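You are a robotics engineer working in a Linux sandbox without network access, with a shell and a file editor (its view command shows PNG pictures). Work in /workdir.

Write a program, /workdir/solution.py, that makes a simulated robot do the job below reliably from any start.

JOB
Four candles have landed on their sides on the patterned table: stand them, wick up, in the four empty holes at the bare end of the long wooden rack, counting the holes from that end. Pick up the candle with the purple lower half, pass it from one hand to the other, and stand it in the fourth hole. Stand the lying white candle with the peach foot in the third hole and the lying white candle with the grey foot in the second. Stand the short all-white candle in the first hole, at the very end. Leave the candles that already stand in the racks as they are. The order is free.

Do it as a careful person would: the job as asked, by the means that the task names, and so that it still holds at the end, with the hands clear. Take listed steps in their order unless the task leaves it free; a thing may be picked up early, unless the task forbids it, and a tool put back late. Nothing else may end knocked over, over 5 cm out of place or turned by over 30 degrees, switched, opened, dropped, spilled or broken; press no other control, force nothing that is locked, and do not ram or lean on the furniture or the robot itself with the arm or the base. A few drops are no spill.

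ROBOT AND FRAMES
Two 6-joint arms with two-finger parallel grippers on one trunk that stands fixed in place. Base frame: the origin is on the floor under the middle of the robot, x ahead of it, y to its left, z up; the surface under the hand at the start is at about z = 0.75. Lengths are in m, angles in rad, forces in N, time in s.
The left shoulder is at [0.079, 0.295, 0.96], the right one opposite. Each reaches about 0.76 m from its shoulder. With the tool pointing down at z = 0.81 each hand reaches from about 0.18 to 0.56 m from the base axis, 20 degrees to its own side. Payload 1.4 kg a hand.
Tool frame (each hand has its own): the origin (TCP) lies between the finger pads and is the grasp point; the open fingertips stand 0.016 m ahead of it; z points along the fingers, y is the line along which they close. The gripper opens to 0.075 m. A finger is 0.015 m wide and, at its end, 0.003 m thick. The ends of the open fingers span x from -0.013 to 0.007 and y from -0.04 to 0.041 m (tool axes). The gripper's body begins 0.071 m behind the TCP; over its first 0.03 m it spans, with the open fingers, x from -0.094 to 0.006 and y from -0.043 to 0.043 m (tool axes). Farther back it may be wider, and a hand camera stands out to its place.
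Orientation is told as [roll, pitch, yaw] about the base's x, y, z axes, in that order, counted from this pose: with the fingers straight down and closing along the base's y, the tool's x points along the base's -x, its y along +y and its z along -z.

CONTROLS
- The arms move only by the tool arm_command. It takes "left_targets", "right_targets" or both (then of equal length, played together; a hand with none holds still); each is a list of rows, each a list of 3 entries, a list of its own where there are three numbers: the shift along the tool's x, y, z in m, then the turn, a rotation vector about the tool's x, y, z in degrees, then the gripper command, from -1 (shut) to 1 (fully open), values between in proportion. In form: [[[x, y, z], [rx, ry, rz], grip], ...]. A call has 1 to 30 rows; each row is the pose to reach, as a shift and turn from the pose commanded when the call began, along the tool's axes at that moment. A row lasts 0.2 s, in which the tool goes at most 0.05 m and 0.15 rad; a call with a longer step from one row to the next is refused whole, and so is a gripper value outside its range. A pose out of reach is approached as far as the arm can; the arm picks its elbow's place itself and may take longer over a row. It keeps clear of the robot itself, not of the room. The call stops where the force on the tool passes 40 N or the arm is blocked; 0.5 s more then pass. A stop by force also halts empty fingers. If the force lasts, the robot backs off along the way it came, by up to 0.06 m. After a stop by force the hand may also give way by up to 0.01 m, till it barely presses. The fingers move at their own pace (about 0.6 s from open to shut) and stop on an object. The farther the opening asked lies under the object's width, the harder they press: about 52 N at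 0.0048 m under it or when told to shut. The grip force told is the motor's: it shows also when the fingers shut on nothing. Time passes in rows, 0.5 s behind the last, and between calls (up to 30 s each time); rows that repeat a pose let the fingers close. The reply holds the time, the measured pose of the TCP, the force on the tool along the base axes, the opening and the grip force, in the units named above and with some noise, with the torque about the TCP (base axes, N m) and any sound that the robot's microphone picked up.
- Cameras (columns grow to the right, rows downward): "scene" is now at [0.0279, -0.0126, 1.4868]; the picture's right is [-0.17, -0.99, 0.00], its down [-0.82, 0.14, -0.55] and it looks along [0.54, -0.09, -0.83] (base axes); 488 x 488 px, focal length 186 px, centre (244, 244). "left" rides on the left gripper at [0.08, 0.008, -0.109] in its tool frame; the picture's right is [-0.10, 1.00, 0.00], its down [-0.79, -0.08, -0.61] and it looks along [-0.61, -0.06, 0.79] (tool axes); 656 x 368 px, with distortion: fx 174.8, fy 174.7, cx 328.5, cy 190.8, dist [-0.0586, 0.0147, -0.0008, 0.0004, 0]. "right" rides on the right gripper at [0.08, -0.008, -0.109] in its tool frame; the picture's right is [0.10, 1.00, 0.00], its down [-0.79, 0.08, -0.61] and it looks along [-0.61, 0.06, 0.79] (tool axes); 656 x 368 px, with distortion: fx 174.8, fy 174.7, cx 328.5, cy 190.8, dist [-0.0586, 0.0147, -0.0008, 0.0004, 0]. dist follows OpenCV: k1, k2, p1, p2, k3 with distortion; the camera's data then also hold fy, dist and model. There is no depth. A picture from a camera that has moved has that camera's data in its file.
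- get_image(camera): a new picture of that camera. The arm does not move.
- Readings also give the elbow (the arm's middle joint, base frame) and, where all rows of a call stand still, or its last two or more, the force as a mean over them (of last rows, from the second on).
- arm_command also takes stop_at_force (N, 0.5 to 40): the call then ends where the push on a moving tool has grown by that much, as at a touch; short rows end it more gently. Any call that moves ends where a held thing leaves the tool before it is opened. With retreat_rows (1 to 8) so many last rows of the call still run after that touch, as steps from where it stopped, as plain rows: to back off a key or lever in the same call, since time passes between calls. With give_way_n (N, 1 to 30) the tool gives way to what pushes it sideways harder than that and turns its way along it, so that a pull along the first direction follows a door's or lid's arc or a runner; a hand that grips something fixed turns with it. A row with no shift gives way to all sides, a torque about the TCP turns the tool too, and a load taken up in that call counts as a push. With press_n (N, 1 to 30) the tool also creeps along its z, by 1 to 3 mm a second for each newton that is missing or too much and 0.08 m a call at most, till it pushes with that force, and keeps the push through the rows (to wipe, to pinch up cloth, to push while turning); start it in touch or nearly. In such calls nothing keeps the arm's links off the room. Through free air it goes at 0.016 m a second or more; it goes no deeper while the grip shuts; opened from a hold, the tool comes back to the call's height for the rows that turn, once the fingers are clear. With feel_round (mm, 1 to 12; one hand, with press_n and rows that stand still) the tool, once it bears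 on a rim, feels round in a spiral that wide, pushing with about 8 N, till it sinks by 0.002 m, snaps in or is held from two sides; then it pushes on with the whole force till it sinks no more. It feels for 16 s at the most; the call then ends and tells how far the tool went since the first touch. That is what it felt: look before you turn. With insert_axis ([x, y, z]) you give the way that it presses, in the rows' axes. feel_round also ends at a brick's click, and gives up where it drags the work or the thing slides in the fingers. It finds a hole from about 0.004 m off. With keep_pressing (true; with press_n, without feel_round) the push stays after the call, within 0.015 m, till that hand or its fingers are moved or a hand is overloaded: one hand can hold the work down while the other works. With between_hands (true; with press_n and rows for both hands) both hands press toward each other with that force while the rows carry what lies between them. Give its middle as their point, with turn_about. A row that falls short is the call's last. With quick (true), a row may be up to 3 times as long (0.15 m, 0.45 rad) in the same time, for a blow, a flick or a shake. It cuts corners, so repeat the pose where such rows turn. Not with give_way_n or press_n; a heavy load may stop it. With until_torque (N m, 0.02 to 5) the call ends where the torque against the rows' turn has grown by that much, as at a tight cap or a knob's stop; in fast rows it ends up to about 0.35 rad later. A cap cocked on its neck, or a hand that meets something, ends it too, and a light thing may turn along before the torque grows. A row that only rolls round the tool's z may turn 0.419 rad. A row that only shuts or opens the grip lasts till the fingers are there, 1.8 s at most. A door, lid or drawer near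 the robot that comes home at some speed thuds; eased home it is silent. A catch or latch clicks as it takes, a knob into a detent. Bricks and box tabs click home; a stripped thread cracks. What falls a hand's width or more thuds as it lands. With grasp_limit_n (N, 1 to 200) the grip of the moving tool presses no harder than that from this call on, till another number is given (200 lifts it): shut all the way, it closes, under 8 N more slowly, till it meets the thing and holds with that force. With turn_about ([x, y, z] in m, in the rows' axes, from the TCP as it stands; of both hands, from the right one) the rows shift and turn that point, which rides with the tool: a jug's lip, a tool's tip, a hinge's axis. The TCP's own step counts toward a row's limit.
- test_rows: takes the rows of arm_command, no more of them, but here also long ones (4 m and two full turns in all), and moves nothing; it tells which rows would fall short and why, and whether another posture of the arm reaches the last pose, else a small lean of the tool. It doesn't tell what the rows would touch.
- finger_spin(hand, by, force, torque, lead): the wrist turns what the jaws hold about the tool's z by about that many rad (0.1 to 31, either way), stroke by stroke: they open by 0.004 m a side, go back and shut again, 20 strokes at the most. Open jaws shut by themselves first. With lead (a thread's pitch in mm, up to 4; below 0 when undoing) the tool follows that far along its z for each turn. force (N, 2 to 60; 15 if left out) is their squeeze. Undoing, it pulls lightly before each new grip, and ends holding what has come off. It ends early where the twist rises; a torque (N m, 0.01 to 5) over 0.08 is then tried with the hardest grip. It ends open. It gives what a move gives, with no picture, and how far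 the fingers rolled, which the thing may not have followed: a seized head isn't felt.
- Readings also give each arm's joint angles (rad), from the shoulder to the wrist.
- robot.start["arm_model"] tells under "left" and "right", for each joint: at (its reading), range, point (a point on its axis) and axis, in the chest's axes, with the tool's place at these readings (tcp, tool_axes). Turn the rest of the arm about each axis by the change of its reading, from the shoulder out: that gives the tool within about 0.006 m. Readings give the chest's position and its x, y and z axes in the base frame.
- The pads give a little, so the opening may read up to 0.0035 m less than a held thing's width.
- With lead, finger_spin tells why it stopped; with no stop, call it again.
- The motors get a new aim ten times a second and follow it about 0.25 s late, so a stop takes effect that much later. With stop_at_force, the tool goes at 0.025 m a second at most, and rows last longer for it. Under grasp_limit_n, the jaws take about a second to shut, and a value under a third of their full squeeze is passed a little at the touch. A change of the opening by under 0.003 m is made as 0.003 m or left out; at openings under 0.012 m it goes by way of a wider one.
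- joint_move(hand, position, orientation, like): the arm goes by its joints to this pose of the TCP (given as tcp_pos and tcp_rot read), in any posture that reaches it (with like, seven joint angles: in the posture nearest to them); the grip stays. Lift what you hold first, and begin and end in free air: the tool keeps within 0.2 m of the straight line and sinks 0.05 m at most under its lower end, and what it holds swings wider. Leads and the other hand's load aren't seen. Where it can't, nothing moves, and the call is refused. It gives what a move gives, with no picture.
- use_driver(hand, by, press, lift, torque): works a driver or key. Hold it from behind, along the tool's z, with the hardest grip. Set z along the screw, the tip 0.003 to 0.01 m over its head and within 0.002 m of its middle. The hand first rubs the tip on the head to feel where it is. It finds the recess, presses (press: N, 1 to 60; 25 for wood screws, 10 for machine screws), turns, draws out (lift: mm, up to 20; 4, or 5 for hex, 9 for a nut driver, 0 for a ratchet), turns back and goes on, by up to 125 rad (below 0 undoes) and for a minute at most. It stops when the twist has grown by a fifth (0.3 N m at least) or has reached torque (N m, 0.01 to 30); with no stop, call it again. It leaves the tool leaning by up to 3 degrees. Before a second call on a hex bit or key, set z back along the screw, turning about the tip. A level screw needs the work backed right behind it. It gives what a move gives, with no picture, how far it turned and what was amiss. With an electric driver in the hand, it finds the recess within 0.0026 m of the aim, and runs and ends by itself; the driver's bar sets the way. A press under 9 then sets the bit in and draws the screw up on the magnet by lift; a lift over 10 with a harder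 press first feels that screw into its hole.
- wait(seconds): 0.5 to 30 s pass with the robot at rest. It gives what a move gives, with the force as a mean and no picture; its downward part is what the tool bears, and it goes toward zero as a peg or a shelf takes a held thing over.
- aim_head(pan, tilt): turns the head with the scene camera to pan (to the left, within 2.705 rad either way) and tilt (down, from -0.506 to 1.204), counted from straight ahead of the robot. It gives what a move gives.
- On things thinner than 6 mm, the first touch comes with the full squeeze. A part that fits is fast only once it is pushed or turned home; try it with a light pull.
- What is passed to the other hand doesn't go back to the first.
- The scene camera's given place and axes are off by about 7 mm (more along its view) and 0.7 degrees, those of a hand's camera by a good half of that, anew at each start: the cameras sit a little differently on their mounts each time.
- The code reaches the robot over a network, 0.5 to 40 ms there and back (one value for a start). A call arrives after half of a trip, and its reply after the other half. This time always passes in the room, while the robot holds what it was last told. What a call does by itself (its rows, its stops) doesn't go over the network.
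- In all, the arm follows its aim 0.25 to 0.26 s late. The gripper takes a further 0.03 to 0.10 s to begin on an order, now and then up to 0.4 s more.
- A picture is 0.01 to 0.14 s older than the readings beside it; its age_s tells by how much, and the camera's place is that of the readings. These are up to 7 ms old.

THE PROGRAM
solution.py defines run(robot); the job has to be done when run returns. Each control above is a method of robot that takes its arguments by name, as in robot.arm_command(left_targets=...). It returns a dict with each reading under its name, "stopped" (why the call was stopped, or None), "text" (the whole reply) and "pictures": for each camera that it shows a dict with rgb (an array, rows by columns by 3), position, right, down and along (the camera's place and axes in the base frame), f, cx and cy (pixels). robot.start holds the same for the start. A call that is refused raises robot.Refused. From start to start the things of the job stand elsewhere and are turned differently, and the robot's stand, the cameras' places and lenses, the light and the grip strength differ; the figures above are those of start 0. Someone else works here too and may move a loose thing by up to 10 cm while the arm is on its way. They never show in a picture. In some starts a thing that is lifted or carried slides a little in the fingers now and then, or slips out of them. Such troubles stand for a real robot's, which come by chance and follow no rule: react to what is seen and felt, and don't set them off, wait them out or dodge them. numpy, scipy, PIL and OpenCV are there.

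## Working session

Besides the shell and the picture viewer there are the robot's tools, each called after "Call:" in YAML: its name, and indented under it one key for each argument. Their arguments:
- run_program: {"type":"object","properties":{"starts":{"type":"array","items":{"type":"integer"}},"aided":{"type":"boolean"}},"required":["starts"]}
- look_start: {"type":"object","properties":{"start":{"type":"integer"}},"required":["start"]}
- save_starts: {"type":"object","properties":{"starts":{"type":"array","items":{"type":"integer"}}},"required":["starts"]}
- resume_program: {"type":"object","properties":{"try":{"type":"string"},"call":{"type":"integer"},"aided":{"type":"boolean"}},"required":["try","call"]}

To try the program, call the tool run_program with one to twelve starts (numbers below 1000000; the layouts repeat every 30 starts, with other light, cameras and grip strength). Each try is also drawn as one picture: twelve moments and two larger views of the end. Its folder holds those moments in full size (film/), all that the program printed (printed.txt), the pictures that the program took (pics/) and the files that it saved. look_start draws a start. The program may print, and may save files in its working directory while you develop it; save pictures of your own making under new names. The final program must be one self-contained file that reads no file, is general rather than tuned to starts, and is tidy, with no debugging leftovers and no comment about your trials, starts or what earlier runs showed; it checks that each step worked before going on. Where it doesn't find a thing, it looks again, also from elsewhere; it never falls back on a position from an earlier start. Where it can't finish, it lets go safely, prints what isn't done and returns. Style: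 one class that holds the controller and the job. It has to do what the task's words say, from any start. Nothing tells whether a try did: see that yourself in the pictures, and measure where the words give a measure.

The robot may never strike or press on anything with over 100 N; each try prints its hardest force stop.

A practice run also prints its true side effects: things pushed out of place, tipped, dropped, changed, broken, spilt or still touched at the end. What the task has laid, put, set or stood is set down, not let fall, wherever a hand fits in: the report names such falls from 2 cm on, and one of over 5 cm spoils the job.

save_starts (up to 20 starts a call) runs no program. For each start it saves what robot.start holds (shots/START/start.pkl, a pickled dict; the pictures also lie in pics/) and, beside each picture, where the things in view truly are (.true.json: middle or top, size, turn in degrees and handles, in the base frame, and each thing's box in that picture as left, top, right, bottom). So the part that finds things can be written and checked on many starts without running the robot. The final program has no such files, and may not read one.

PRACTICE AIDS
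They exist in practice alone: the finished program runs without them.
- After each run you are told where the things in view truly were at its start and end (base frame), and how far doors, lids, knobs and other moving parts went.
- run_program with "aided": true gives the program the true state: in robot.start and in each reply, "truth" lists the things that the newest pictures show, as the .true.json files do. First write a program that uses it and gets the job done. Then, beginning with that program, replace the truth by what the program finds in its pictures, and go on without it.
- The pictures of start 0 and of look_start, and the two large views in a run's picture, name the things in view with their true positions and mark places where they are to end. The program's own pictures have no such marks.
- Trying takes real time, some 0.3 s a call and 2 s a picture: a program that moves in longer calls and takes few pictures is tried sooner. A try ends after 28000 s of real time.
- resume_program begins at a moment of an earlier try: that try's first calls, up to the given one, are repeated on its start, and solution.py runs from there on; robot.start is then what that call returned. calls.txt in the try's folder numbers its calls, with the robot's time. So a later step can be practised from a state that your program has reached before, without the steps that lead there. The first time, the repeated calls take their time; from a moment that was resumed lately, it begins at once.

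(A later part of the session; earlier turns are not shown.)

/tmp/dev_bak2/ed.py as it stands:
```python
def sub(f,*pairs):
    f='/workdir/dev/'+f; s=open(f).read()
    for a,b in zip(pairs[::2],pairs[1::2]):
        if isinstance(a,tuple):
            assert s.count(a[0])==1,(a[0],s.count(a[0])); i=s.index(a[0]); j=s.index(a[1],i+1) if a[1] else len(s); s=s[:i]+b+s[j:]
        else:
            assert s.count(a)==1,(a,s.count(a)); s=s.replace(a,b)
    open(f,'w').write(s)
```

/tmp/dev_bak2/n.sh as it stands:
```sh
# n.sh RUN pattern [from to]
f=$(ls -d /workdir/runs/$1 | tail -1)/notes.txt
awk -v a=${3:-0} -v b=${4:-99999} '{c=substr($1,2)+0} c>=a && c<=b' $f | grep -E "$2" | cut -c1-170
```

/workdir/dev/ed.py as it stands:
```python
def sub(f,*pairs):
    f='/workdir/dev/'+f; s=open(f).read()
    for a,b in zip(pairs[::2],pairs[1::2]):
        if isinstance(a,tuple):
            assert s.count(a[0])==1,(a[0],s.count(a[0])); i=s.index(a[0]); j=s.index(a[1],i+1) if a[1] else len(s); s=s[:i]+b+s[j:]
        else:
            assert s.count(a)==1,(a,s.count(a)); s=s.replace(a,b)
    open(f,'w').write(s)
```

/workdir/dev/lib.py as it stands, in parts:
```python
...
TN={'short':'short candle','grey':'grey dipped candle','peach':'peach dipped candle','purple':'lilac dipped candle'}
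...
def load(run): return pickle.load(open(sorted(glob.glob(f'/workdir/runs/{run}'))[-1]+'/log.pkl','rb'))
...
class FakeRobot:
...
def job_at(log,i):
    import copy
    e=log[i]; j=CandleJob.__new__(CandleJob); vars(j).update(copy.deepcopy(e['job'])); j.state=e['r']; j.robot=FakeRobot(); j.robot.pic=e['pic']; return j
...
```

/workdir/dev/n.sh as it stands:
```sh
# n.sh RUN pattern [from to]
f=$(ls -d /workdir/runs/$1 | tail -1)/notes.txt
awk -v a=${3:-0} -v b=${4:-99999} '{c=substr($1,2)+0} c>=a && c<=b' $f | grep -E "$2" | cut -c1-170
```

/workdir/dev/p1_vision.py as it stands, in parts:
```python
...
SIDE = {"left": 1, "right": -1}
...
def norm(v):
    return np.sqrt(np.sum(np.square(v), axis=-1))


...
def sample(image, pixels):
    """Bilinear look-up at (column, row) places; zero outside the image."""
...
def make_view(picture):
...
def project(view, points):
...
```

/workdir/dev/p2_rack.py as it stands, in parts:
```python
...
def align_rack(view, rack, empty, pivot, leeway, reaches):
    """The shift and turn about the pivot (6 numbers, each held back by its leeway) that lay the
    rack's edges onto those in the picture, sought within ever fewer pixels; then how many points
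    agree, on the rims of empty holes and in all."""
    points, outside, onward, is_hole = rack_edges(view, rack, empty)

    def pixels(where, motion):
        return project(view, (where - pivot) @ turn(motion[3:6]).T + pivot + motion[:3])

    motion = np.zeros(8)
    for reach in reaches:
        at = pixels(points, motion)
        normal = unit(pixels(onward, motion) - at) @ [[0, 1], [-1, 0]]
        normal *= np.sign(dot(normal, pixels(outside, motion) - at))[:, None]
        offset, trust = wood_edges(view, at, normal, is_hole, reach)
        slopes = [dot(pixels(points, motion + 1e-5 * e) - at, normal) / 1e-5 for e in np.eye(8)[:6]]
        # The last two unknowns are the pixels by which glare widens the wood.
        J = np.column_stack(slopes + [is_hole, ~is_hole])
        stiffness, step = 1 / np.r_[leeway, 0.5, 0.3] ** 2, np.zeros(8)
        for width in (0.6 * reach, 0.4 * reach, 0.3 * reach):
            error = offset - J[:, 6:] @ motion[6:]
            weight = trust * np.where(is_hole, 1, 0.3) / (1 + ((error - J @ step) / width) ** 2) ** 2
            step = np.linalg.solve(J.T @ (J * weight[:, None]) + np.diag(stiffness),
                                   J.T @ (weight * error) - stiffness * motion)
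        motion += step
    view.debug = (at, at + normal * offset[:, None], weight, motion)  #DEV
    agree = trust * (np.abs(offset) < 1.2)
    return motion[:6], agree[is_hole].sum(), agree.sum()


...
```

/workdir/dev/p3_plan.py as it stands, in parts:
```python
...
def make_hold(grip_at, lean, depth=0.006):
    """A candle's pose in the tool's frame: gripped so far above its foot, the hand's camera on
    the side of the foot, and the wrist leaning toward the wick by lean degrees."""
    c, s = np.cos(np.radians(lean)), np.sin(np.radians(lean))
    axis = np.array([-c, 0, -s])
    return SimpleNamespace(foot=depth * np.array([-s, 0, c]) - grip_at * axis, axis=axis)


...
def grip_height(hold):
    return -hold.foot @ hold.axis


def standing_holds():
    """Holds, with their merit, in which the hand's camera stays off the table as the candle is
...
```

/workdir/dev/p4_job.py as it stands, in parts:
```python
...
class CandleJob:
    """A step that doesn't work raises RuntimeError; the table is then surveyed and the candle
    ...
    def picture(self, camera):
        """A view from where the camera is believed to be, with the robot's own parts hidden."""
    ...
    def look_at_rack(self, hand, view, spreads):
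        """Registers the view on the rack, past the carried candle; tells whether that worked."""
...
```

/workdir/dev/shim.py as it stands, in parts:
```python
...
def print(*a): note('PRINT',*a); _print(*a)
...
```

```bash
cd /workdir; sh dev/n.sh 015_start4 'PRINT|REPLY|search|plan |locate|grasped|lay ' | cut -c1-140 | awk '!(/search/ && ++k>14 && k<62)' | head -80; grep -h locate runs/01[2-5]*/notes.txt | awk '{print $4,$5,$8}' | tr '\n' ';'
```

```text
c5 p1 search short 0.269 -0.024 0 0.44; grey 0.232 0.090 1 0.41; peach 0.236 0.193 0 0.40; purple 0.267 -0.124 -0 0.31;
c5 p1 plan short right stand (0.130 0.008 0.068 24.000)
c7 p2 search short 0.271 -0.024 -1 0.44; grey 0.233 0.094 -1 0.27; peach 0.238 0.193 0 0.32; purple 0.270 -0.123 -1 0.27;
c7 p2 plan short right stand (0.230 0.009 0.064 24.000)
c9 p3 locate [27.5 23.5 0.0] -11.604 -0.170
c9 p3 PRINT Setback: the candle isn't where it was
c13 p4 search short 0.291 0.096 -67 0.51; grey 0.236 0.172 -0 0.37; peach 0.236 0.194 -0 0.35; purple 0.268 -0.124 -0 0.31;
c13 p4 plan short right stand (0.330 0.009 0.092 24.000)
c15 p5 search short 0.290 0.094 -66 0.45; grey 0.239 0.172 1 0.30; peach 0.236 0.194 -0 0.22; purple 0.270 -0.123 -1 0.28;
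c15 p5 plan short right stand (0.330 0.007 0.092 24.000)
c17 p6 locate [-0.396 -0.010 0.000] -66.211 0.421
c21 p7 grasped [80.0 -1.0 45.7] [-0.909 -0.000 -0.416] planned [81.6 0.0 42.9] lag 0.007 0.021
c79 p35 search grey 0.236 0.173 -1 0.38; peach 0.235 0.195 -1 0.35; purple 0.268 -0.124 -1 0.31;
c81 p36 search grey 0.236 0.173 -1 0.24; peach 0.240 0.198 -1 0.30; purple 0.269 -0.123 -1 0.27;
c83 p37 search grey 0.236 0.173 -1 0.17; peach 0.239 0.197 -2 0.28; purple 0.269 -0.121 -2 0.28;
c86 p38 search grey 0.236 0.173 -0 0.29; purple 0.269 -0.121 -2 0.19;
c88 p39 search grey 0.236 0.164 11 0.26; purple 0.272 -0.123 1 0.15;
c88 p39 PRINT Setback: the peach candle isn't found within reach
c90 p40 search grey 0.236 0.172 -0 0.38; peach 0.235 0.195 -1 0.35; purple 0.268 -0.124 -0 0.32;
c92 p41 search grey 0.236 0.172 -0 0.24; peach 0.240 0.199 -1 0.29; purple 0.269 -0.123 -1 0.26;
c94 p42 search grey 0.236 0.172 -0 0.17; purple 0.269 -0.121 -2 0.27;
c97 p43 search grey 0.234 0.174 -0 0.34; purple 0.269 -0.121 -2 0.18;
c99 p44 search grey 0.236 0.164 11 0.24; purple 0.269 -0.124 2 0.15;
c99 p44 PRINT Setback: the peach candle isn't found within reach
c110 p49 PRINT Setback: the peach candle isn't found within reach
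c121 p54 plan grey left lay_down (0.860 0.031 0.086 0.000)
c124 p55 locate [3.6 5.4 0.0] 6.569 0.078
c124 p55 PRINT Setback: the candle isn't where it was
c137 p60 plan grey left lay_down (0.850 0.030 0.086 0.000)
c140 p61 locate [3.7 3.4 0.0] 6.830 0.095
c140 p61 PRINT Setback: the candle isn't where it was
c153 p66 plan grey left lay_down (0.850 0.031 0.086 0.000)
c156 p67 locate [3.6 4.2 0.0] 6.795 0.091
c156 p67 PRINT Setback: the candle isn't where it was
c160 p68 plan purple right pass_over (0.610 0.010 0.033 -15.000)
c162 p69 plan purple right pass_over (0.620 0.011 0.033 -15.000)
c164 p70 locate [-2.8 -0.2 0.0] -0.291 0.243
c168 p71 grasped [31.5 -0.2 -1.6] [-0.965 -0.000 0.261] planned [33.4 0.0 -2.7] lag 0.007 0.021
c253 p110 PRINT Setback: the peach candle isn't found within reach
c264 p115 PRINT Setback: the peach candle isn't found within reach
c275 p120 PRINT Setback: the peach candle isn't found within reach
c286 p125 plan grey left lay_down (0.840 0.011 0.150 -20.000)
c289 p126 locate [1.0 -1.2 0.0] 8.943 -0.022
c289 p126 PRINT Setback: the candle isn't where it was
c302 p131 plan grey left stand (0.530 0.003 0.068 21.000)
c305 p132 locate [5.6 6.1 0.0] 3.019 0.124
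c308 p132 PRINT Setback: the fingers missed the candle
c312 p133 search grey 0.235 0.156 4 0.34; peach 0.240 0.179 4 0.33;
c314 p134 search peach 0.242 0.183 4 0.37;
c316 p135 search peach 0.239 0.182 3 0.28;
c319 p136 search grey 0.234 0.158 5 0.32; peach 0.239 0.182 3 0.19;
c321 p137 search grey 0.239 0.147 14 0.20;
c321 p137 plan grey left stand (0.600 0.010 0.080 15.000)
c324 p138 locate [0.5 7.8 0.0] 6.789 0.178
c327 p138 PRINT Setback: the fingers missed the candle
c331 p139 search grey 0.236 0.143 8 0.35; peach 0.238 0.164 8 0.36;
c333 p140 search grey 0.236 0.143 8 0.22; peach 0.244 0.169 7 0.33;
c335 p141 search grey 0.236 0.143 8 0.16;
c338 p142 search grey 0.234 0.145 8 0.32;
c340 p143 search grey 0.234 0.145 8 0.21;
c340 p143 PRINT Setback: the peach candle isn't found within reach
c342 p144 search grey 0.235 0.144 7 0.35; peach 0.238 0.164 8 0.36;
c344 p145 search peach 0.241 0.169 7 0.33;
c346 p146 search peach 0.241 0.169 7 0.21;
c349 p147 search grey 0.234 0.145 8 0.34; peach 0.240 0.173 8 0.17;
c351 p148 search grey 0.239 0.135 19 0.24;
c351 p148 plan grey left stand (0.600 0.008 0.076 18.000)
c354 p149 locate [-0.4 4.8 0.0] 10.574 0.128
c357 p149 PRINT Setback: the fingers missed the candle
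c361 p150 search grey 0.235 0.136 8 0.42; peach 0.239 0.159 8 0.37;
c361 p150 PRINT Not done: the peach candle doesn't stand in hole 3.
c361 p150 PRINT Not done: the grey candle doesn't stand in hole 2.
[0.106 -0.390 0.490;[0.332 0.187 0.370;[0.168 0.197 0.403;[-0.174 -0.195 0.391;[2.8 0.2 0.344;[-2.6 0.2 0.312;[0.615 -0.343 0.354;[0.684 0.005 0.454;[-0.609 -0.002 0.260;[2.6 -0.2 0.325;[-3.4 0.2 0.237;[0.447 -0.359 0.476;[0.832 0.005 0.399;[1.9 0.2 0.367;[-3.4 -0.3 0.283;[-0.005 -0.000 0.263;[0.266 0.006 0.266;[0.199 -0.187 0.450;[0.855 0.007 0.409;[2.6 0.0 0.380;[-3.0 -0.3 0.286;[0.398 -0.184 0.456;[34.1 12.6 -0.030;[-0.430 0.145 0.409;[0.893 -0.209 0.390;[0.834 0.189 0.355;[-3.1 0.3 0.298;[0.169 -0.001 0.469;[0.676 -0.189 0.373;[23.5 5.3 -0.314;[-1.3 -1.2 0.225;[-3.0 0.0 0.275;[-3.4 0.3 0.231;[0.791 -0.358 0.478;[0.495 -0.190 0.409;[2.9 0.0 0.369;[-2.3 0.2 0.290;[-0.370 0.378 0.283;[-0.125 -0.001 0.436;[0.510 -0.191 0.408;[-29.4 15.4 0.264;[0.370 -0.002 0.464;[1.1 0.2 0.408;[0.928 0.395 0.357;[-2.4 0.2 0.306;[27.5 23.5 -0.170;[-0.396 -0.010 0.421;[3.6 5.4 0.078;[3.7 3.4 0.095;[3.6 4.2 0.091;[-2.8 -0.2 0.243;[1.0 -1.2 -0.022;[5.6 6.1 0.124;[0.5 7.8 0.178;[-0.4 4.8 0.128;[0.583 -0.189 0.462;[0.764 -0.187 0.376;[-0.043 0.185 0.351;[2.9 -0.2 0.336;[0.018 0.187 0.305;[-3.0 0.2 0.261;[0.499 -0.186 0.426;[0.520 -0.004 0.355;[3.6 -0.0 0.346;[-3.1 0.0 0.280;[-0.021 0.177 0.458;[0.953 -0.001 0.437;[0.569 -0.184 0.433;[23.9 17.8 -0.085;[0.939 0.483 0.209;[0.129 0.645 0.287;
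```

View /workdir/runs/015_start4/film.png

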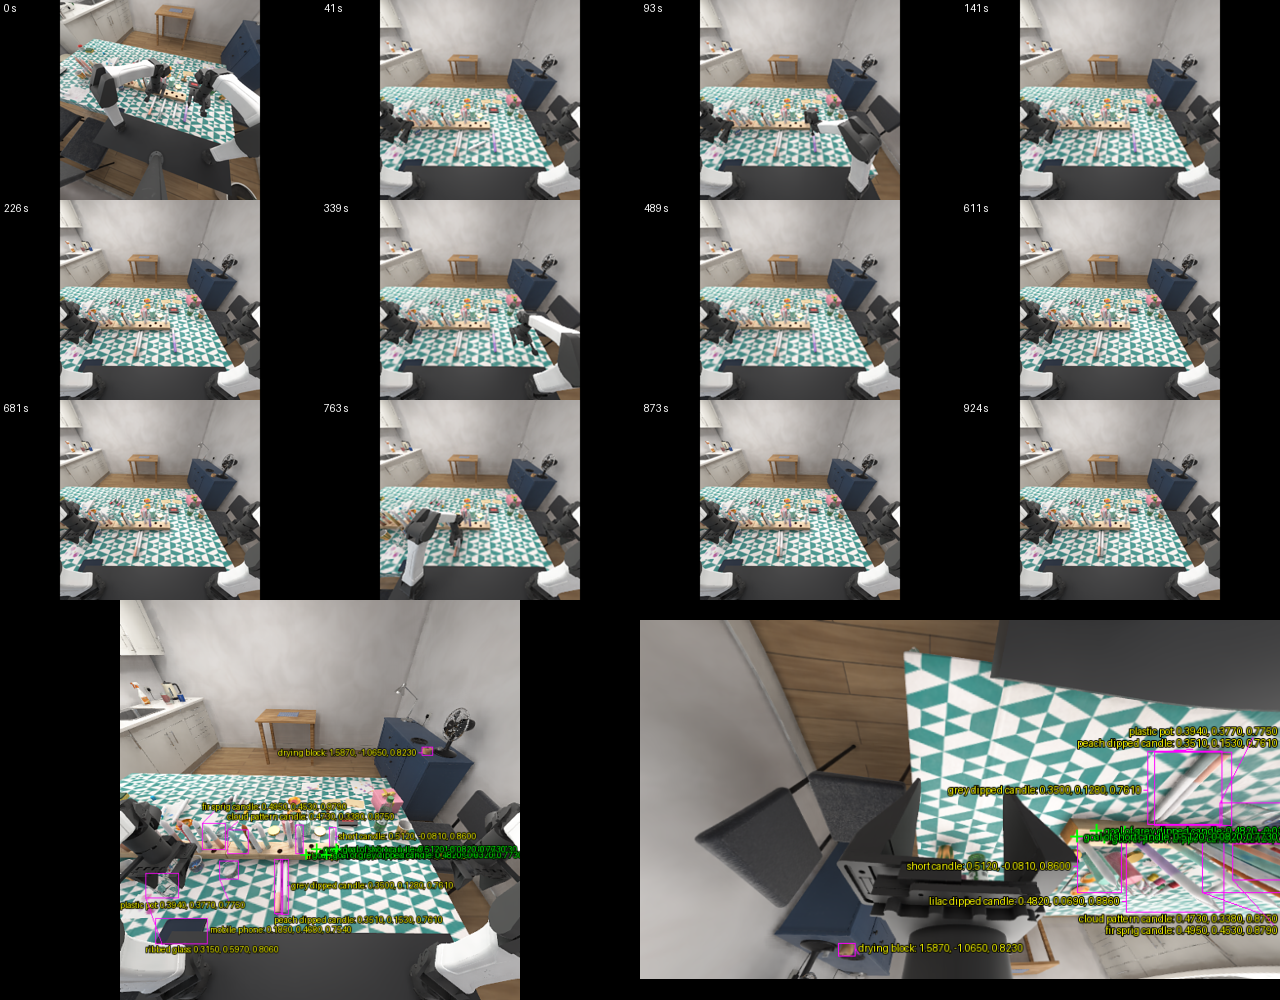

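```bash
cd /workdir; cat dev/lib.py; cat dev/crop.py; python dev/crop.py 015_start4 36,55 2 2 60:330,200:460
```

```text
import sys,pickle,json,time,glob,os
for _f in sorted(glob.glob('/workdir/dev/p[0-9]_*.py')): exec(compile(open(_f).read(),_f,'exec'))
np.set_printoptions(precision=3,suppress=True,linewidth=200)
TN={'short':'short candle','grey':'grey dipped candle','peach':'peach dipped candle','purple':'lilac dipped candle'}
HN=['last free rack hole','fifth free rack hole','fourth free rack hole','third free rack hole']
def load(run): return pickle.load(open(sorted(glob.glob(f'/workdir/runs/{run}'))[-1]+'/log.pkl','rb'))
def canvas(v,sc=2):
    im=np.clip(v.rgb,0,255)[...,::-1].copy(); im[v.free<0.5]=im[v.free<0.5]*0.75+np.array([50,0,0])
    return cv2.resize(im.astype(np.uint8),None,fx=sc,fy=sc,interpolation=cv2.INTER_CUBIC)
def dots(im,px,col,sc=2,r=1):
    for p in np.reshape(px,(-1,2)):
        if abs(p).max()<5000: cv2.circle(im,tuple(int(round(((c+0.5)*sc-0.5)*8)) for c in p),int(r*8),col,-1,cv2.LINE_AA,3)
def grid_save(ims,cols,name='v/a.png'):
    ims=list(ims); H=max(i.shape[0] for i in ims); W=max(i.shape[1] for i in ims)
    ims=[np.pad(i,((0,H-i.shape[0]),(0,W-i.shape[1]),(0,0))) for i in ims]
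    while len(ims)%cols: ims.append(ims[0]*0)
    cv2.imwrite('/workdir/'+name,np.vstack([np.hstack(ims[i:i+cols]) for i in range(0,len(ims),cols)]))
def note(*a): pass
def record(*a): pass
class FakeRobot:
    class Refused(Exception): pass
    def get_image(s,camera): return {'pictures':{camera:s.pic}}
def job_at(log,i):
    import copy
    e=log[i]; j=CandleJob.__new__(CandleJob); vars(j).update(copy.deepcopy(e['job'])); j.state=e['r']; j.robot=FakeRobot(); j.robot.pic=e['pic']; return j
def cloth_at(log,i):
    k=max(k for k in range(i+1) if log[k]['cam']=='scene'); j=job_at(log,k); v=j.picture('scene'); v.p=v.p-j.head_error; return map_cloth(v)
exec(open('/workdir/dev/lib.py').read())
# crop.py RUN idx,idx [cols] [scale] [r0:r1,c0:c1]
log=load(sys.argv[1]); a=sys.argv[2:]+[None]*4
idx=[i for p in a[0].split(',') for i in (range(int(p.split('-')[0]),int(p.split('-')[1])+1) if '-' in p else [int(p)])]
sc=float(a[2] or 2); ims=[]
for i in idx:
    im=log[i]['pic']['rgb'][...,::-1]
    im=eval('im['+(a[3] or '0:190,280:380')+']') if log[i]['cam']!='scene' else im[220:488,60:428]
    im=cv2.resize(im,None,fx=sc,fy=sc,interpolation=cv2.INTER_CUBIC if sc>1 else cv2.INTER_AREA); cv2.putText(im,f"{i}{log[i]['cam'][0]}",(3,im.shape[0]-6),0,0.6,(0,0,255),2); ims.append(im)
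grid_save(ims,int(a[1] or 8))
```

View /workdir/v/a.png

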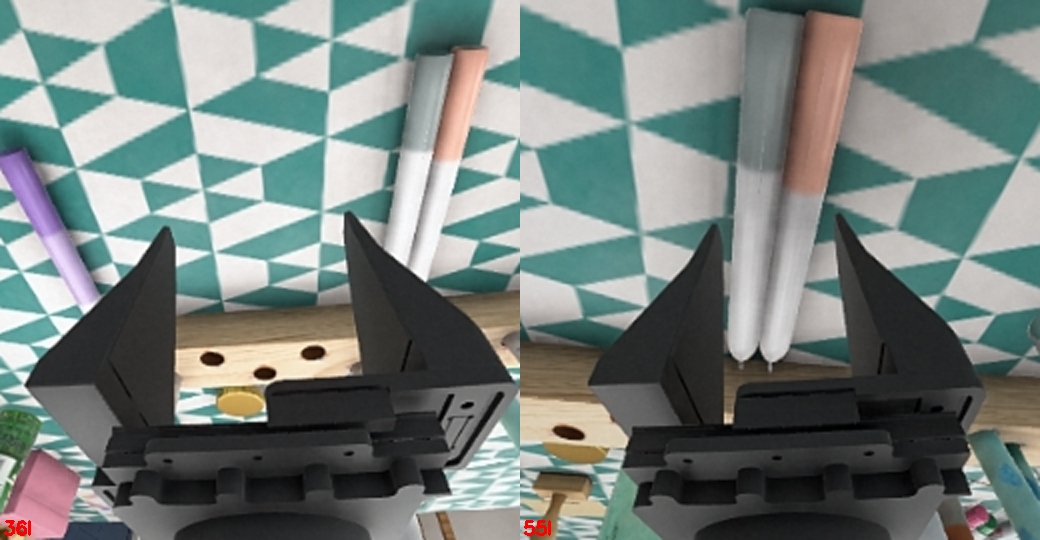

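```bash
cd /workdir; cat > dev/moved.py <<'EOF'
exec(open('/workdir/dev/lib.py').read())
# lists true moves of things that are not carried
for run in sorted(sum((glob.glob(f'/workdir/runs/{r}') for r in sys.argv[1:]),[])):
    if not os.path.exists(run+'/log.pkl'): continue
    log=pickle.load(open(run+'/log.pkl','rb')); last={}; out=[]
    for i,e in enumerate(log):
        for t in e['truth'] or []:
            n=t['name']
            if 'centre' not in t or 'hole' in n: continue
            c=np.array(t['centre'])
            if n in last and norm(c-last[n][0])>(0.01 if n in TN.values() else 0.006) and (n not in TN.values() and 'gold' not in n or n in TN.values() and c[2]<0.79):
                out.append(f"   p{last[n][1]}-{i} {e['tag'][-2:]} {n.split()[0]} {last[n][0]}->{c}")
            if n not in last or n in TN.values() or norm(c-last[n][0])>0.006: last[n]=(c,i)
    print(os.path.basename(run)); print('\n'.join(out[:8]),end='\n' if out else '')
EOF
python dev/moved.py '01[2-5]*'; grep -h "left the tool" runs/*/notes.txt | grep REPLY | cut -c1-80;  sh dev/n.sh 015_start5 'PRINT|rack|ins|stage|hold' 50 60;  sh dev/n.sh 015_start5 'PRINT|rack|ins|stage|hold' 98 115
```

```text
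012_start0
   p0-0 ['survey', 'find_the_rack'] paint [0.452 0.566 0.809]->[0.447 0.578 0.804]
   p0-1 ['run', 'survey'] paint [0.447 0.578 0.804]->[0.452 0.566 0.809]
   p1-1 ['run', 'survey'] paint [0.452 0.566 0.809]->[0.447 0.578 0.804]
   p1-2 ['look_down_on', 'look'] paint [0.447 0.578 0.804]->[0.452 0.566 0.809]
   p2-2 ['look_down_on', 'look'] paint [0.452 0.566 0.809]->[0.447 0.578 0.804]
   p2-3 ['grasp', 'look'] paint [0.447 0.578 0.804]->[0.452 0.566 0.809]
   p3-3 ['grasp', 'look'] paint [0.452 0.566 0.809]->[0.447 0.578 0.804]
   p3-4 ['grasp', 'look'] paint [0.447 0.578 0.804]->[0.452 0.566 0.809]
012_start1
   p0-0 ['survey', 'find_the_rack'] paint [0.402 0.566 0.809]->[0.397 0.578 0.804]
   p0-1 ['run', 'survey'] paint [0.397 0.578 0.804]->[0.402 0.566 0.809]
   p1-1 ['run', 'survey'] paint [0.402 0.566 0.809]->[0.397 0.578 0.804]
   p1-3 ['look_down_on', 'look'] paint [0.397 0.578 0.804]->[0.402 0.566 0.809]
   p3-3 ['look_down_on', 'look'] paint [0.402 0.566 0.809]->[0.397 0.578 0.804]
   p13-14 ['run', 'survey'] peach [ 0.315 -0.016  0.8  ]->[ 0.311 -0.022  0.761]
   p3-15 ['look_down_on', 'look'] paint [0.397 0.578 0.804]->[0.402 0.566 0.809]
   p15-15 ['look_down_on', 'look'] paint [0.402 0.566 0.809]->[0.397 0.578 0.804]
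012_start7
   p0-0 ['survey', 'find_the_rack'] paint [0.402 0.516 0.809]->[0.397 0.528 0.804]
   p0-0 ['survey', 'find_the_rack'] paint [0.397 0.528 0.804]->[0.392 0.629 0.821]
   p0-0 ['survey', 'find_the_rack'] paint [0.392 0.629 0.821]->[0.399 0.624 0.828]
   p0-1 ['run', 'survey'] paint [0.399 0.624 0.828]->[0.402 0.516 0.809]
   p1-1 ['run', 'survey'] paint [0.402 0.516 0.809]->[0.397 0.528 0.804]
   p1-1 ['run', 'survey'] paint [0.397 0.528 0.804]->[0.392 0.629 0.821]
   p1-1 ['run', 'survey'] paint [0.392 0.629 0.821]->[0.399 0.624 0.828]
   p1-2 ['look_down_on', 'look'] paint [0.399 0.624 0.828]->[0.402 0.516 0.809]
013_start12
   p0-0 ['survey', 'find_the_rack'] paint [0.402 0.466 0.809]->[0.397 0.478 0.804]
   p0-0 ['survey', 'find_the_rack'] paint [0.397 0.478 0.804]->[0.392 0.579 0.821]
   p0-0 ['survey', 'find_the_rack'] paint [0.392 0.579 0.821]->[0.399 0.574 0.828]
   p0-0 ['survey', 'find_the_rack'] paint [0.399 0.574 0.828]->[0.407 0.576 0.824]
   p0-1 ['run', 'survey'] paint [0.407 0.576 0.824]->[0.402 0.466 0.809]
   p1-1 ['run', 'survey'] paint [0.402 0.466 0.809]->[0.397 0.478 0.804]
   p1-1 ['run', 'survey'] paint [0.397 0.478 0.804]->[0.392 0.579 0.821]
   p1-1 ['run', 'survey'] paint [0.392 0.579 0.821]->[0.399 0.574 0.828]
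013_start19
   p0-0 ['survey', 'find_the_rack'] paint [0.402 0.516 0.809]->[0.397 0.528 0.804]
   p0-0 ['survey', 'find_the_rack'] paint [0.397 0.528 0.804]->[0.392 0.629 0.821]
   p0-0 ['survey', 'find_the_rack'] paint [0.392 0.629 0.821]->[0.399 0.624 0.828]
   p0-1 ['run', 'survey'] paint [0.399 0.624 0.828]->[0.402 0.516 0.809]
   p1-1 ['run', 'survey'] paint [0.402 0.516 0.809]->[0.397 0.528 0.804]
   p1-1 ['run', 'survey'] paint [0.397 0.528 0.804]->[0.392 0.629 0.821]
   p1-1 ['run', 'survey'] paint [0.392 0.629 0.821]->[0.399 0.624 0.828]
   p1-2 ['look_down_on', 'look'] paint [0.399 0.624 0.828]->[0.402 0.516 0.809]
013_start2
   p0-0 ['survey', 'find_the_rack'] paint [0.402 0.466 0.809]->[0.397 0.478 0.804]
   p0-0 ['survey', 'find_the_rack'] paint [0.397 0.478 0.804]->[0.392 0.579 0.821]
   p0-0 ['survey', 'find_the_rack'] paint [0.392 0.579 0.821]->[0.399 0.574 0.828]
   p0-0 ['survey', 'find_the_rack'] paint [0.399 0.574 0.828]->[0.407 0.576 0.824]
   p0-1 ['run', 'survey'] paint [0.407 0.576 0.824]->[0.402 0.466 0.809]
   p1-1 ['run', 'survey'] paint [0.402 0.466 0.809]->[0.397 0.478 0.804]
   p1-1 ['run', 'survey'] paint [0.397 0.478 0.804]->[0.392 0.579 0.821]
   p1-1 ['run', 'survey'] paint [0.392 0.579 0.821]->[0.399 0.574 0.828]
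013_start3
   p0-0 ['survey', 'find_the_rack'] paint [0.452 0.466 0.809]->[0.447 0.478 0.804]
   p0-0 ['survey', 'find_the_rack'] paint [0.447 0.478 0.804]->[0.442 0.579 0.821]
   p0-0 ['survey', 'find_the_rack'] paint [0.442 0.579 0.821]->[0.449 0.574 0.828]
   p0-0 ['survey', 'find_the_rack'] paint [0.449 0.574 0.828]->[0.457 0.576 0.824]
   p0-1 ['run', 'survey'] paint [0.457 0.576 0.824]->[0.452 0.466 0.809]
   p1-1 ['run', 'survey'] paint [0.452 0.466 0.809]->[0.447 0.478 0.804]
   p1-1 ['run', 'survey'] paint [0.447 0.478 0.804]->[0.442 0.579 0.821]
   p1-1 ['run', 'survey'] paint [0.442 0.579 0.821]->[0.449 0.574 0.828]
013_start7
   p0-0 ['survey', 'find_the_rack'] paint [0.402 0.516 0.809]->[0.397 0.528 0.804]
   p0-0 ['survey', 'find_the_rack'] paint [0.397 0.528 0.804]->[0.392 0.629 0.821]
   p0-0 ['survey', 'find_the_rack'] paint [0.392 0.629 0.821]->[0.399 0.624 0.828]
   p0-1 ['run', 'survey'] paint [0.399 0.624 0.828]->[0.402 0.516 0.809]
   p1-1 ['run', 'survey'] paint [0.402 0.516 0.809]->[0.397 0.528 0.804]
   p1-1 ['run', 'survey'] paint [0.397 0.528 0.804]->[0.392 0.629 0.821]
   p1-1 ['run', 'survey'] paint [0.392 0.629 0.821]->[0.399 0.624 0.828]
   p1-2 ['look_down_on', 'look'] paint [0.399 0.624 0.828]->[0.402 0.516 0.809]
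015_start12
   p0-0 ['survey', 'find_the_rack'] paint [0.402 0.466 0.809]->[0.397 0.478 0.804]
   p0-0 ['survey', 'find_the_rack'] paint [0.397 0.478 0.804]->[0.392 0.579 0.821]
   p0-0 ['survey', 'find_the_rack'] paint [0.392 0.579 0.821]->[0.399 0.574 0.828]
   p0-0 ['survey', 'find_the_rack'] paint [0.399 0.574 0.828]->[0.407 0.576 0.824]
   p0-1 ['run', 'survey'] paint [0.407 0.576 0.824]->[0.402 0.466 0.809]
   p1-1 ['run', 'survey'] paint [0.402 0.466 0.809]->[0.397 0.478 0.804]
   p1-1 ['run', 'survey'] paint [0.397 0.478 0.804]->[0.392 0.579 0.821]
   p1-1 ['run', 'survey'] paint [0.392 0.579 0.821]->[0.399 0.574 0.828]
015_start19
   p0-0 ['survey', 'find_the_rack'] paint [0.402 0.516 0.809]->[0.397 0.528 0.804]
   p0-0 ['survey', 'find_the_rack'] paint [0.397 0.528 0.804]->[0.392 0.629 0.821]
   p0-0 ['survey', 'find_the_rack'] paint [0.392 0.629 0.821]->[0.399 0.624 0.828]
   p0-1 ['run', 'survey'] paint [0.399 0.624 0.828]->[0.402 0.516 0.809]
   p1-1 ['run', 'survey'] paint [0.402 0.516 0.809]->[0.397 0.528 0.804]
   p1-1 ['run', 'survey'] paint [0.397 0.528 0.804]->[0.392 0.629 0.821]
   p1-1 ['run', 'survey'] paint [0.392 0.629 0.821]->[0.399 0.624 0.828]
   p1-2 ['look_down_on', 'look'] paint [0.399 0.624 0.828]->[0.402 0.516 0.809]
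015_start4
   p0-0 ['survey', 'find_the_rack'] paint [0.402 0.516 0.809]->[0.397 0.528 0.804]
   p0-0 ['survey', 'find_the_rack'] paint [0.397 0.528 0.804]->[0.392 0.629 0.821]
   p0-0 ['survey', 'find_the_rack'] paint [0.392 0.629 0.821]->[0.399 0.624 0.828]
   p0-0 ['survey', 'find_the_rack'] paint [0.399 0.624 0.828]->[0.407 0.626 0.824]
   p0-1 ['run', 'survey'] paint [0.407 0.626 0.824]->[0.402 0.516 0.809]
   p1-1 ['run', 'survey'] paint [0.402 0.516 0.809]->[0.397 0.528 0.804]
   p1-1 ['run', 'survey'] paint [0.397 0.528 0.804]->[0.392 0.629 0.821]
   p1-1 ['run', 'survey'] paint [0.392 0.629 0.821]->[0.399 0.624 0.828]
015_start5
   p0-0 ['survey', 'find_the_rack'] paint [0.402 0.466 0.809]->[0.397 0.478 0.804]
   p0-0 ['survey', 'find_the_rack'] paint [0.397 0.478 0.804]->[0.399 0.574 0.828]
   p0-0 ['survey', 'find_the_rack'] paint [0.399 0.574 0.828]->[0.407 0.576 0.824]
   p0-1 ['run', 'survey'] paint [0.407 0.576 0.824]->[0.402 0.466 0.809]
   p1-1 ['run', 'survey'] paint [0.402 0.466 0.809]->[0.397 0.478 0.804]
   p1-1 ['run', 'survey'] paint [0.397 0.478 0.804]->[0.399 0.574 0.828]
   p1-1 ['run', 'survey'] paint [0.399 0.574 0.828]->[0.407 0.576 0.824]
   p1-2 ['look_down_on', 'look'] paint [0.407 0.576 0.824]->[0.402 0.466 0.809]
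015_start6
   p0-0 ['survey', 'find_the_rack'] paint [0.402 0.516 0.809]->[0.397 0.528 0.804]
   p0-1 ['run', 'survey'] paint [0.397 0.528 0.804]->[0.402 0.516 0.809]
   p1-1 ['run', 'survey'] paint [0.402 0.516 0.809]->[0.397 0.528 0.804]
   p1-2 ['look_down_on', 'look'] paint [0.397 0.528 0.804]->[0.402 0.516 0.809]
   p2-2 ['look_down_on', 'look'] paint [0.402 0.516 0.809]->[0.397 0.528 0.804]
   p2-3 ['grasp', 'look'] paint [0.397 0.528 0.804]->[0.402 0.516 0.809]
   p3-3 ['grasp', 'look'] paint [0.402 0.516 0.809]->[0.397 0.528 0.804]
   p3-4 ['grasp', 'look'] paint [0.397 0.528 0.804]->[0.402 0.516 0.809]
015_start8
   p0-0 ['survey', 'find_the_rack'] paint [0.402 0.516 0.809]->[0.397 0.528 0.804]
   p0-1 ['run', 'survey'] paint [0.397 0.528 0.804]->[0.402 0.516 0.809]
   p1-1 ['run', 'survey'] paint [0.402 0.516 0.809]->[0.397 0.528 0.804]
   p1-2 ['look_down_on', 'look'] paint [0.397 0.528 0.804]->[0.402 0.516 0.809]
   p2-2 ['look_down_on', 'look'] paint [0.402 0.516 0.809]->[0.397 0.528 0.804]
   p2-3 ['grasp', 'look'] paint [0.397 0.528 0.804]->[0.402 0.516 0.809]
   p3-3 ['grasp', 'look'] paint [0.402 0.516 0.809]->[0.397 0.528 0.804]
   p3-4 ['grasp', 'look'] paint [0.397 0.528 0.804]->[0.402 0.516 0.809]
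c222 p55 REPLY stopped in row 1 (left hand): the held thing left the tool; the c
c137 p56 REPLY stopped in row 5 (right hand): the held thing left the tool; the 
c54 p21 REPLY stopped in row 1 (left hand): the held thing left the tool; the co
c50 p20 hold left True [78.2 -0.2 29.1] (0.200 0.000 0.711 0.708 [0.4 -18.6] [0.933 0.819] 0.032)
c53 p21 hold left True [78.1 0.4 29.1] (-0.600 0.000 0.525 0.490 [0.0 -2.6] [0.867 0.780] 0.035)
c53 p21 stage 0.884
c55 p22 hold left True [78.2 -0.0 29.1] (0.400 -0.200 0.452 0.462 [0.0 -2.8] [0.550 0.835] 0.031)
c55 p22 ins [-10.0 -2.9 23.0] tilt [8.7 -1.2] n 27144 lag -3 err [0.0 0.8 -1.8] truetilt 8
c57 p23 hold left True [78.0 -0.0 29.0] (0.000 0.000 0.476 0.471 [0.2 -1.6] [0.575 0.462] 0.033)
c57 p23 PRINT Setback: the rack isn't where it was
c101 p40 rack [0.507 -0.119 0.797] [-0.006 1.000 0.000] 1.381 [0.507 -0.119 0.797] [0.256 0.692 0.271 0.680 0.176 0.683] [-0.011 -0.000 0.010]
c109 p43 hold left True [82.5 -0.2 27.6] (0.200 0.200 0.548 0.611 [0.4 -6.2] [0.752 0.481] 0.047)
c112 p44 hold left True [82.5 0.4 27.7] (-0.600 -0.400 0.563 0.593 [0.0 -4.2] [0.825 0.246] 0.042)
c112 p44 stage 0.912
c114 p45 hold left True [82.1 -0.0 27.6] (0.400 0.000 0.456 0.586 [0.4 -3.8] [0.913 0.155] 0.040)
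c114 p45 PRINT Setback: the rack isn't where it was
```

```bash
cd /workdir; cat > dev/moved.py <<'EOF'
exec(open('/workdir/dev/lib.py').read())
# lists true moves of job candles that end on the table
for run in sorted(sum((glob.glob(f'/workdir/runs/{r}') for r in sys.argv[1:]),[])):
    if not os.path.exists(run+'/log.pkl'): continue
    log=pickle.load(open(run+'/log.pkl','rb')); last={}; out=[]
    for i,e in enumerate(log):
        for t in e['truth'] or []:
            n=t['name']
            if n not in TN.values(): continue
            c=np.array(t['centre'])
            if n in last and norm(c-last[n][0])>0.012 and c[2]<0.79:
                out.append(f"{os.path.basename(run)} p{last[n][1]}-{i} {e['tag'][-2]} {n.split()[0]} {last[n][0]}->{c}")
            last[n]=(c,i)
    print('\n'.join(out[:5]),end='\n' if out else '')
EOF
python dev/moved.py '01[2-5]*'; cat dev/t_r3.py | head -40;  python dev/crop.py 015_start5 23,45 2 1 0:368,0:656
```

```text
012_start0 p5-6 run short [0.354 0.05  0.805]->[0.351 0.052 0.761]
012_start0 p18-19 run peach [0.358 0.006 0.802]->[0.356 0.001 0.761]
012_start1 p13-14 run peach [ 0.315 -0.016  0.8  ]->[ 0.311 -0.022  0.761]
012_start7 p51-52 run lilac [ 0.289 -0.066  0.807]->[ 0.282 -0.069  0.761]
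013_start2 p2-3 grasp short [ 0.357 -0.1    0.761]->[ 0.309 -0.087  0.761]
013_start2 p3-4 run short [ 0.309 -0.087  0.761]->[ 0.255 -0.071  0.761]
013_start3 p35-36 grasp grey [0.399 0.017 0.761]->[ 0.356 -0.017  0.761]
013_start7 p103-104 run lilac [ 0.295 -0.064  0.817]->[ 0.289 -0.066  0.761]
015_start12 p38-39 grasp grey [0.349 0.017 0.761]->[0.305 0.028 0.761]
015_start12 p39-40 grasp grey [0.305 0.028 0.761]->[0.254 0.031 0.761]
015_start4 p2-3 grasp short [ 0.357 -0.05   0.761]->[ 0.344 -0.019  0.761]
015_start4 p3-4 run grey [0.349 0.068 0.761]->[0.35  0.147 0.761]
015_start4 p3-4 run short [ 0.344 -0.019  0.761]->[ 0.324 -0.011  0.761]
015_start5 p24-25 run peach [ 0.325 -0.061  0.8  ]->[ 0.311 -0.062  0.761]
015_start5 p46-47 run grey [ 0.315 -0.01   0.8  ]->[ 0.312 -0.014  0.761]
015_start8 p21-22 run peach [0.348 0.166 0.761]->[0.34  0.152 0.761]
015_start8 p39-40 grasp grey [0.349 0.067 0.761]->[0.336 0.101 0.761]
015_start8 p40-41 run grey [0.336 0.101 0.761]->[0.314 0.135 0.761]
exec(open('/workdir/dev/lib.py').read())
rng=np.random.default_rng(0); rows=[]
for run in sorted(sum((glob.glob('/workdir/runs/'+a) for a in sys.argv[1:]),[])):
    log=load(os.path.basename(run)); prev=None
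    for i,e in enumerate(log):
        tag=e['tag'][-1]
        first=tag!=prev; prev=tag
        if tag not in('stand','hover','enter_hole') or not(first or i%6==0): continue
        h=e['cam']; res=[]
        for k in range(4):
            j=job_at(log,i); a=j.arms[h]
            if k:
                big=tag!='enter_hole'
                a.shift=a.shift+rng.normal(0,0.003 if big else 0.001,3); a.twist=a.twist@turn(rng.normal(0,0.03 if big else 0.005,3))
            v=j.picture(h); ok=j.look_at_rack(h,v,[0.008,0.02] if tag!='enter_hole' else [0]); c=j.carried(h)
            res.append(np.r_[c.foot*1000,np.degrees(c.axis[:2]),ok,v.match])
        res=np.array(res); d=np.abs(res-np.median(res,0)).max(0)
        rows.append((a.carries,tag,norm(d[:3]),norm(d[3:5]),res[:,5].mean()))
        if norm(d[:3])>2.5 or norm(d[3:5])>2 or res[:,5].min()<1:
            if os.environ.get('V'): print(run[-12:],i,rows[-1][:2],d[:5].round(1),res[:,6].round())
for n in CANDLES:
  for t in('stand','hover','enter_hole'):
    r=np.array([x[2:] for x in rows if x[0]==n and x[1]==t]); print(n,t,len(r),'median',np.median(r[:,:2],0).round(2),'p90',np.percentile(r[:,:2],90,0).round(2),'max',r[:,:2].max(0).round(1),'ok',r[:,2].mean().round(2))
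```

View /workdir/v/a.png

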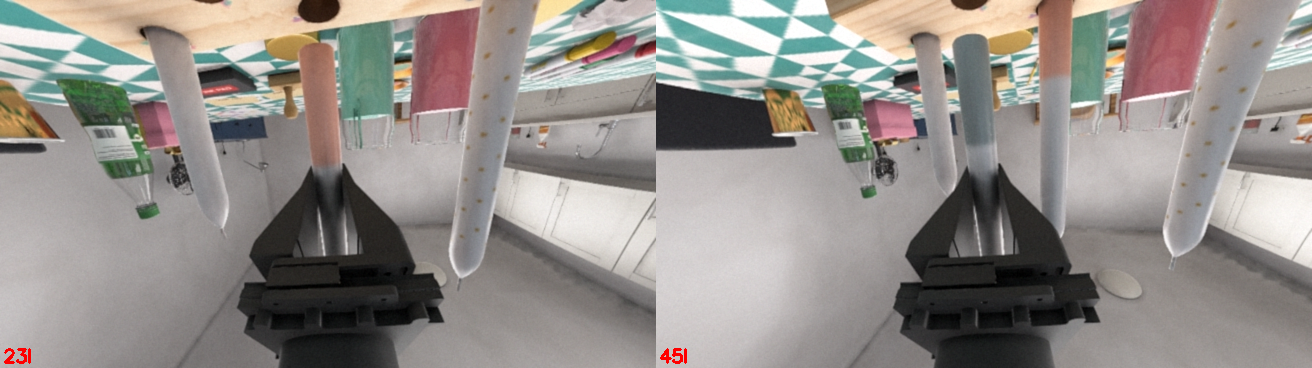

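```bash
cd /workdir; cat > dev/t_c.py <<'EOF'
exec(open('/workdir/dev/lib.py').read())
rows=[]
for d in sorted(glob.glob('/workdir/shots/*'),key=lambda d:int(os.path.basename(d))):
    s=pickle.load(open(d+'/start.pkl','rb')); r=FakeRobot(); r.start=s; j=CandleJob(r)
    for h in SIDE:
        v=make_view(s['pictures'][h]); a=j.arms[h]; v.p,v.R=a.lens_at,a.lens_axes
        rows.append([int(os.path.basename(d)),SIDE[h],*v.focal,*v.centre,v.dist[0],*project(v,make_hold(0.08,15).foot),*(a.lens_at*1000),*a.lens_axes[:,2]])
rows=np.array(rows); print(np.percentile(rows,[0,10,50,90,100],0)[:,2:].round(2)); print(rows[np.argsort(rows[:,8])[:8]][:,:9].round(1))
for hold,m in standing_holds(): 
    eye=np.array([0.08,0,-0.109])-hold.foot
    print(round(grip_height(hold),3),np.degrees(np.arcsin(-hold.axis[2])).round(),'eye h',round(eye@hold.axis,3),'row',project(v,hold.foot)[1].round(),end=' | ')
print(v.focal,v.centre)
EOF
python dev/t_c.py
```

```text
[[ 174.8   174.7   328.    190.3    -0.06  315.31   65.72   78.57   -9.17 -110.43   -0.61   -0.06    0.79]
 [ 174.8   174.7   328.    190.3    -0.06  316.04   66.59   79.04   -8.64 -110.09   -0.61   -0.06    0.79]
 [ 174.8   174.7   328.    190.3    -0.06  327.53   68.56   80.27    0.39 -109.62   -0.61   -0.      0.79]
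 [ 174.8   174.7   328.    190.3    -0.06  340.58   70.07   81.03    8.33 -109.22   -0.61    0.06    0.79]
 [ 174.8   174.7   328.    190.3    -0.06  341.78   71.19   81.63    8.66 -108.97   -0.61    0.06    0.79]]
[[ 49.   -1.  174.8 174.7 328.  190.3  -0.1 338.7  65.7]
 [ 38.   -1.  174.8 174.7 328.  190.3  -0.1 339.1  65.9]
 [ 32.   -1.  174.8 174.7 328.  190.3  -0.1 338.7  66. ]
 [ 30.   -1.  174.8 174.7 328.  190.3  -0.1 339.9  66.1]
 [  4.   -1.  174.8 174.7 328.  190.3  -0.1 340.8  66.2]
 [ 46.   -1.  174.8 174.7 328.  190.3  -0.1 339.8  66.4]
 [ 10.   -1.  174.8 174.7 328.  190.3  -0.1 340.   66.5]
 [  6.   -1.  174.8 174.7 328.  190.3  -0.1 340.3  66.5]]
0.06 24.0 eye h 0.031 row 103.0 | 0.064 24.0 eye h 0.035 row 97.0 | 0.068 21.0 eye h 0.032 row 90.0 | 0.068 24.0 eye h 0.039 row 92.0 | 0.072 21.0 eye h 0.036 row 83.0 | 0.072 24.0 eye h 0.043 row 86.0 | 0.076 18.0 eye h 0.034 row 75.0 | 0.076 21.0 eye h 0.04 row 77.0 | 0.076 24.0 eye h 0.047 row 80.0 | 0.08 15.0 eye h 0.031 row 66.0 | 0.08 18.0 eye h 0.038 row 68.0 | 0.08 21.0 eye h 0.044 row 71.0 | 0.08 24.0 eye h 0.051 row 74.0 | 0.084 15.0 eye h 0.035 row 59.0 | 0.084 18.0 eye h 0.042 row 61.0 | 0.084 21.0 eye h 0.048 row 64.0 | 0.084 24.0 eye h 0.055 row 67.0 | 0.088 18.0 eye h 0.046 row 54.0 | 0.088 21.0 eye h 0.052 row 58.0 | 0.088 24.0 eye h 0.059 row 61.0 | 0.092 24.0 eye h 0.063 row 55.0 | [174.8 174.7] [328.  190.3]
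```

```bash
cd /workdir; cat > dev/t_c.py <<'EOF'
exec(open('/workdir/dev/lib.py').read())
for run in sorted(sum((glob.glob(f'/workdir/runs/{r}') for r in sys.argv[1:]),[])):
    log=load(os.path.basename(run)); o=[]
    for i,e in enumerate(log):
        if e['tag'][-1]=='stand':
            h=e['cam']; a=e['job']['arms'][h]; v=make_view(e['pic']); v.p,v.R=a.lens_at,a.lens_axes
            o.append(f"{a.carries[:2]} {h[0]} row {project(v,a.hold.foot)[1]:.0f} eye {(a.lens_at-a.hold.foot)@a.hold.axis*1000:.0f}")
    print(run[-11:],[(a.lens_at*1000).round().astype(int).tolist() for a in log[-1]['job']['arms'].values()],'; '.join(o))
EOF
python dev/t_c.py '01[2-5]*'
```

```text
/012_start0 [[84, 7, -112], [84, -5, -113]] sh l row 61 eye 64; pe r row 63 eye 62; gr l row 73 eye 30; pu l row 58 eye 55
/012_start1 [[78, 2, -115], [75, -10, -110]] sh r row 83 eye 39; pe r row 49 eye 69; gr l row 59 eye 37; pu l row 54 eye 60
/012_start7 [[79, 0, -109], [81, -5, -104]] sh r row 93 eye 37; pe l row 59 eye 35; gr l row 61 eye 35; pu l row 39 eye 62; pu l row 53 eye 66
013_start12 [[82, 7, -109], [82, -9, -110]] sh r row 103 eye 34; pe l row 68 eye 30; gr r row 72 eye 30; pu l row 53 eye 56
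013_start19 [[80, 7, -110], [80, -10, -107]] sh r row 94 eye 41
/013_start2 [[82, 10, -112], [84, -7, -117]] sh r row 64 eye 65; pe l row 68 eye 31; gr r row 74 eye 29; pu l row 52 eye 58
/013_start3 [[78, 7, -107], [78, -8, -103]] sh r row 73 eye 36; pe l row 65 eye 34; gr l row 57 eye 65; pu l row 52 eye 56
/013_start7 [[79, 0, -112], [81, -5, -105]] sh r row 92 eye 37; pe l row 62 eye 35; gr l row 62 eye 33; pu l row 50 eye 59; pu l row 55 eye 65
015_start12 [[82, 7, -109], [82, -9, -110]] sh r row 101 eye 35; pe l row 69 eye 29; gr r row 60 eye 35
015_start19 [[84, 5, -116], [80, -10, -108]] sh r row 95 eye 40; pe l row 68 eye 33; gr l row 72 eye 30; pu l row 58 eye 57
/015_start4 [[82, 8, -115], [79, -11, -113]] sh r row 59 eye 67; pu l row 58 eye 58
/015_start5 [[73, 7, -105], [80, -8, -108]] sh r row 89 eye 41; pe l row 49 eye 40; pe r row 52 eye 64; gr l row 41 eye 42; gr r row 51 eye 65; pu l row 39 eye 62
/015_start6 [[83, 9, -110], [77, -6, -105]] sh r row 93 eye 38; pe l row 66 eye 31; gr l row 68 eye 33; pu l row 92 eye 42
/015_start8 [[81, 5, -106], [75, -4, -106]] sh r row 87 eye 43; pe l row 72 eye 36; gr l row 62 eye 60; pu l row 50 eye 56
```

```bash
cd /workdir/dev; cat > e.py <<'EOF'
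from ed import sub
sub('p2_rack.py',
"""    agree = trust * (np.abs(offset) < 1.2)
""","""    agree = trust * (np.abs(offset) < 1.2)
    view.shown = (sample(view.free, at) > 0.99) @ (1 + 2 * is_hole)  #DEV
""")
EOF
python e.py; cat > t_c.py <<'EOF'
exec(open('/workdir/dev/lib.py').read())
rows=[]
for run in sorted(sum((glob.glob(f'/workdir/runs/{r}') for r in sys.argv[1:]),[])):
    log=load(os.path.basename(run)); prev=None
    for i,e in enumerate(log):
        tag=e['tag'][-1]; first=tag!=prev; prev=tag
        if tag in('stand','hover') and (first or run.endswith('t5')):
            h=e['cam']; r=[]
            for off in ([0,0,0],[0,0.05,0],[0.04,0.03,0],[-0.03,-0.05,0]):
                j=job_at(log,i); j.rack.origin=j.rack.origin+off; v=j.picture(h); ok=j.look_at_rack(h,v,[0.008]); r+=[v.match%1000,round(v.match%1000/v.shown,2)]
            rows.append(r)
            if r[0]<170 or r[1]<0.6: print(run[-11:],i,tag,r)
print(np.percentile(rows,[0,10,50,90,100],0))
EOF
python t_c.py '015*'
```

```text
/015_start5 22 hover [144, np.float64(0.84), 42, np.float64(0.39), 46, np.float64(0.18), 32, np.float64(0.4)]
/015_start5 23 hover [106, np.float64(0.82), 41, np.float64(0.48), 67, np.float64(0.32), 41, np.float64(0.24)]
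/015_start5 44 stand [146, np.float64(0.92), 63, np.float64(0.55), 69, np.float64(0.26), 28, np.float64(0.17)]
/015_start5 45 hover [78, np.float64(0.88), 26, np.float64(0.24), 35, np.float64(0.3), 14, np.float64(0.21)]
/015_start5 72 hover [142, np.float64(0.76), 65, np.float64(0.4), 55, np.float64(0.18), 23, np.float64(0.26)]
/015_start5 73 hover [151, np.float64(0.76), 73, np.float64(0.42), 63, np.float64(0.23), 37, np.float64(0.33)]
/015_start6 37 hover [164, np.float64(0.93), 80, np.float64(0.44), 76, np.float64(0.36), 41, np.float64(0.23)]
[[ 78.      0.76   26.      0.21   35.      0.18   14.      0.17 ]
 [154.9     0.84   69.5     0.31   67.6     0.24   29.2     0.223]
 [304.5     0.9   127.5     0.41  129.5     0.34   91.      0.33 ]
 [489.3     0.94  345.9     0.73  474.8     0.898 170.4     0.46 ]
 [556.      0.96  473.      0.83  535.      0.95  234.      0.53 ]]
```

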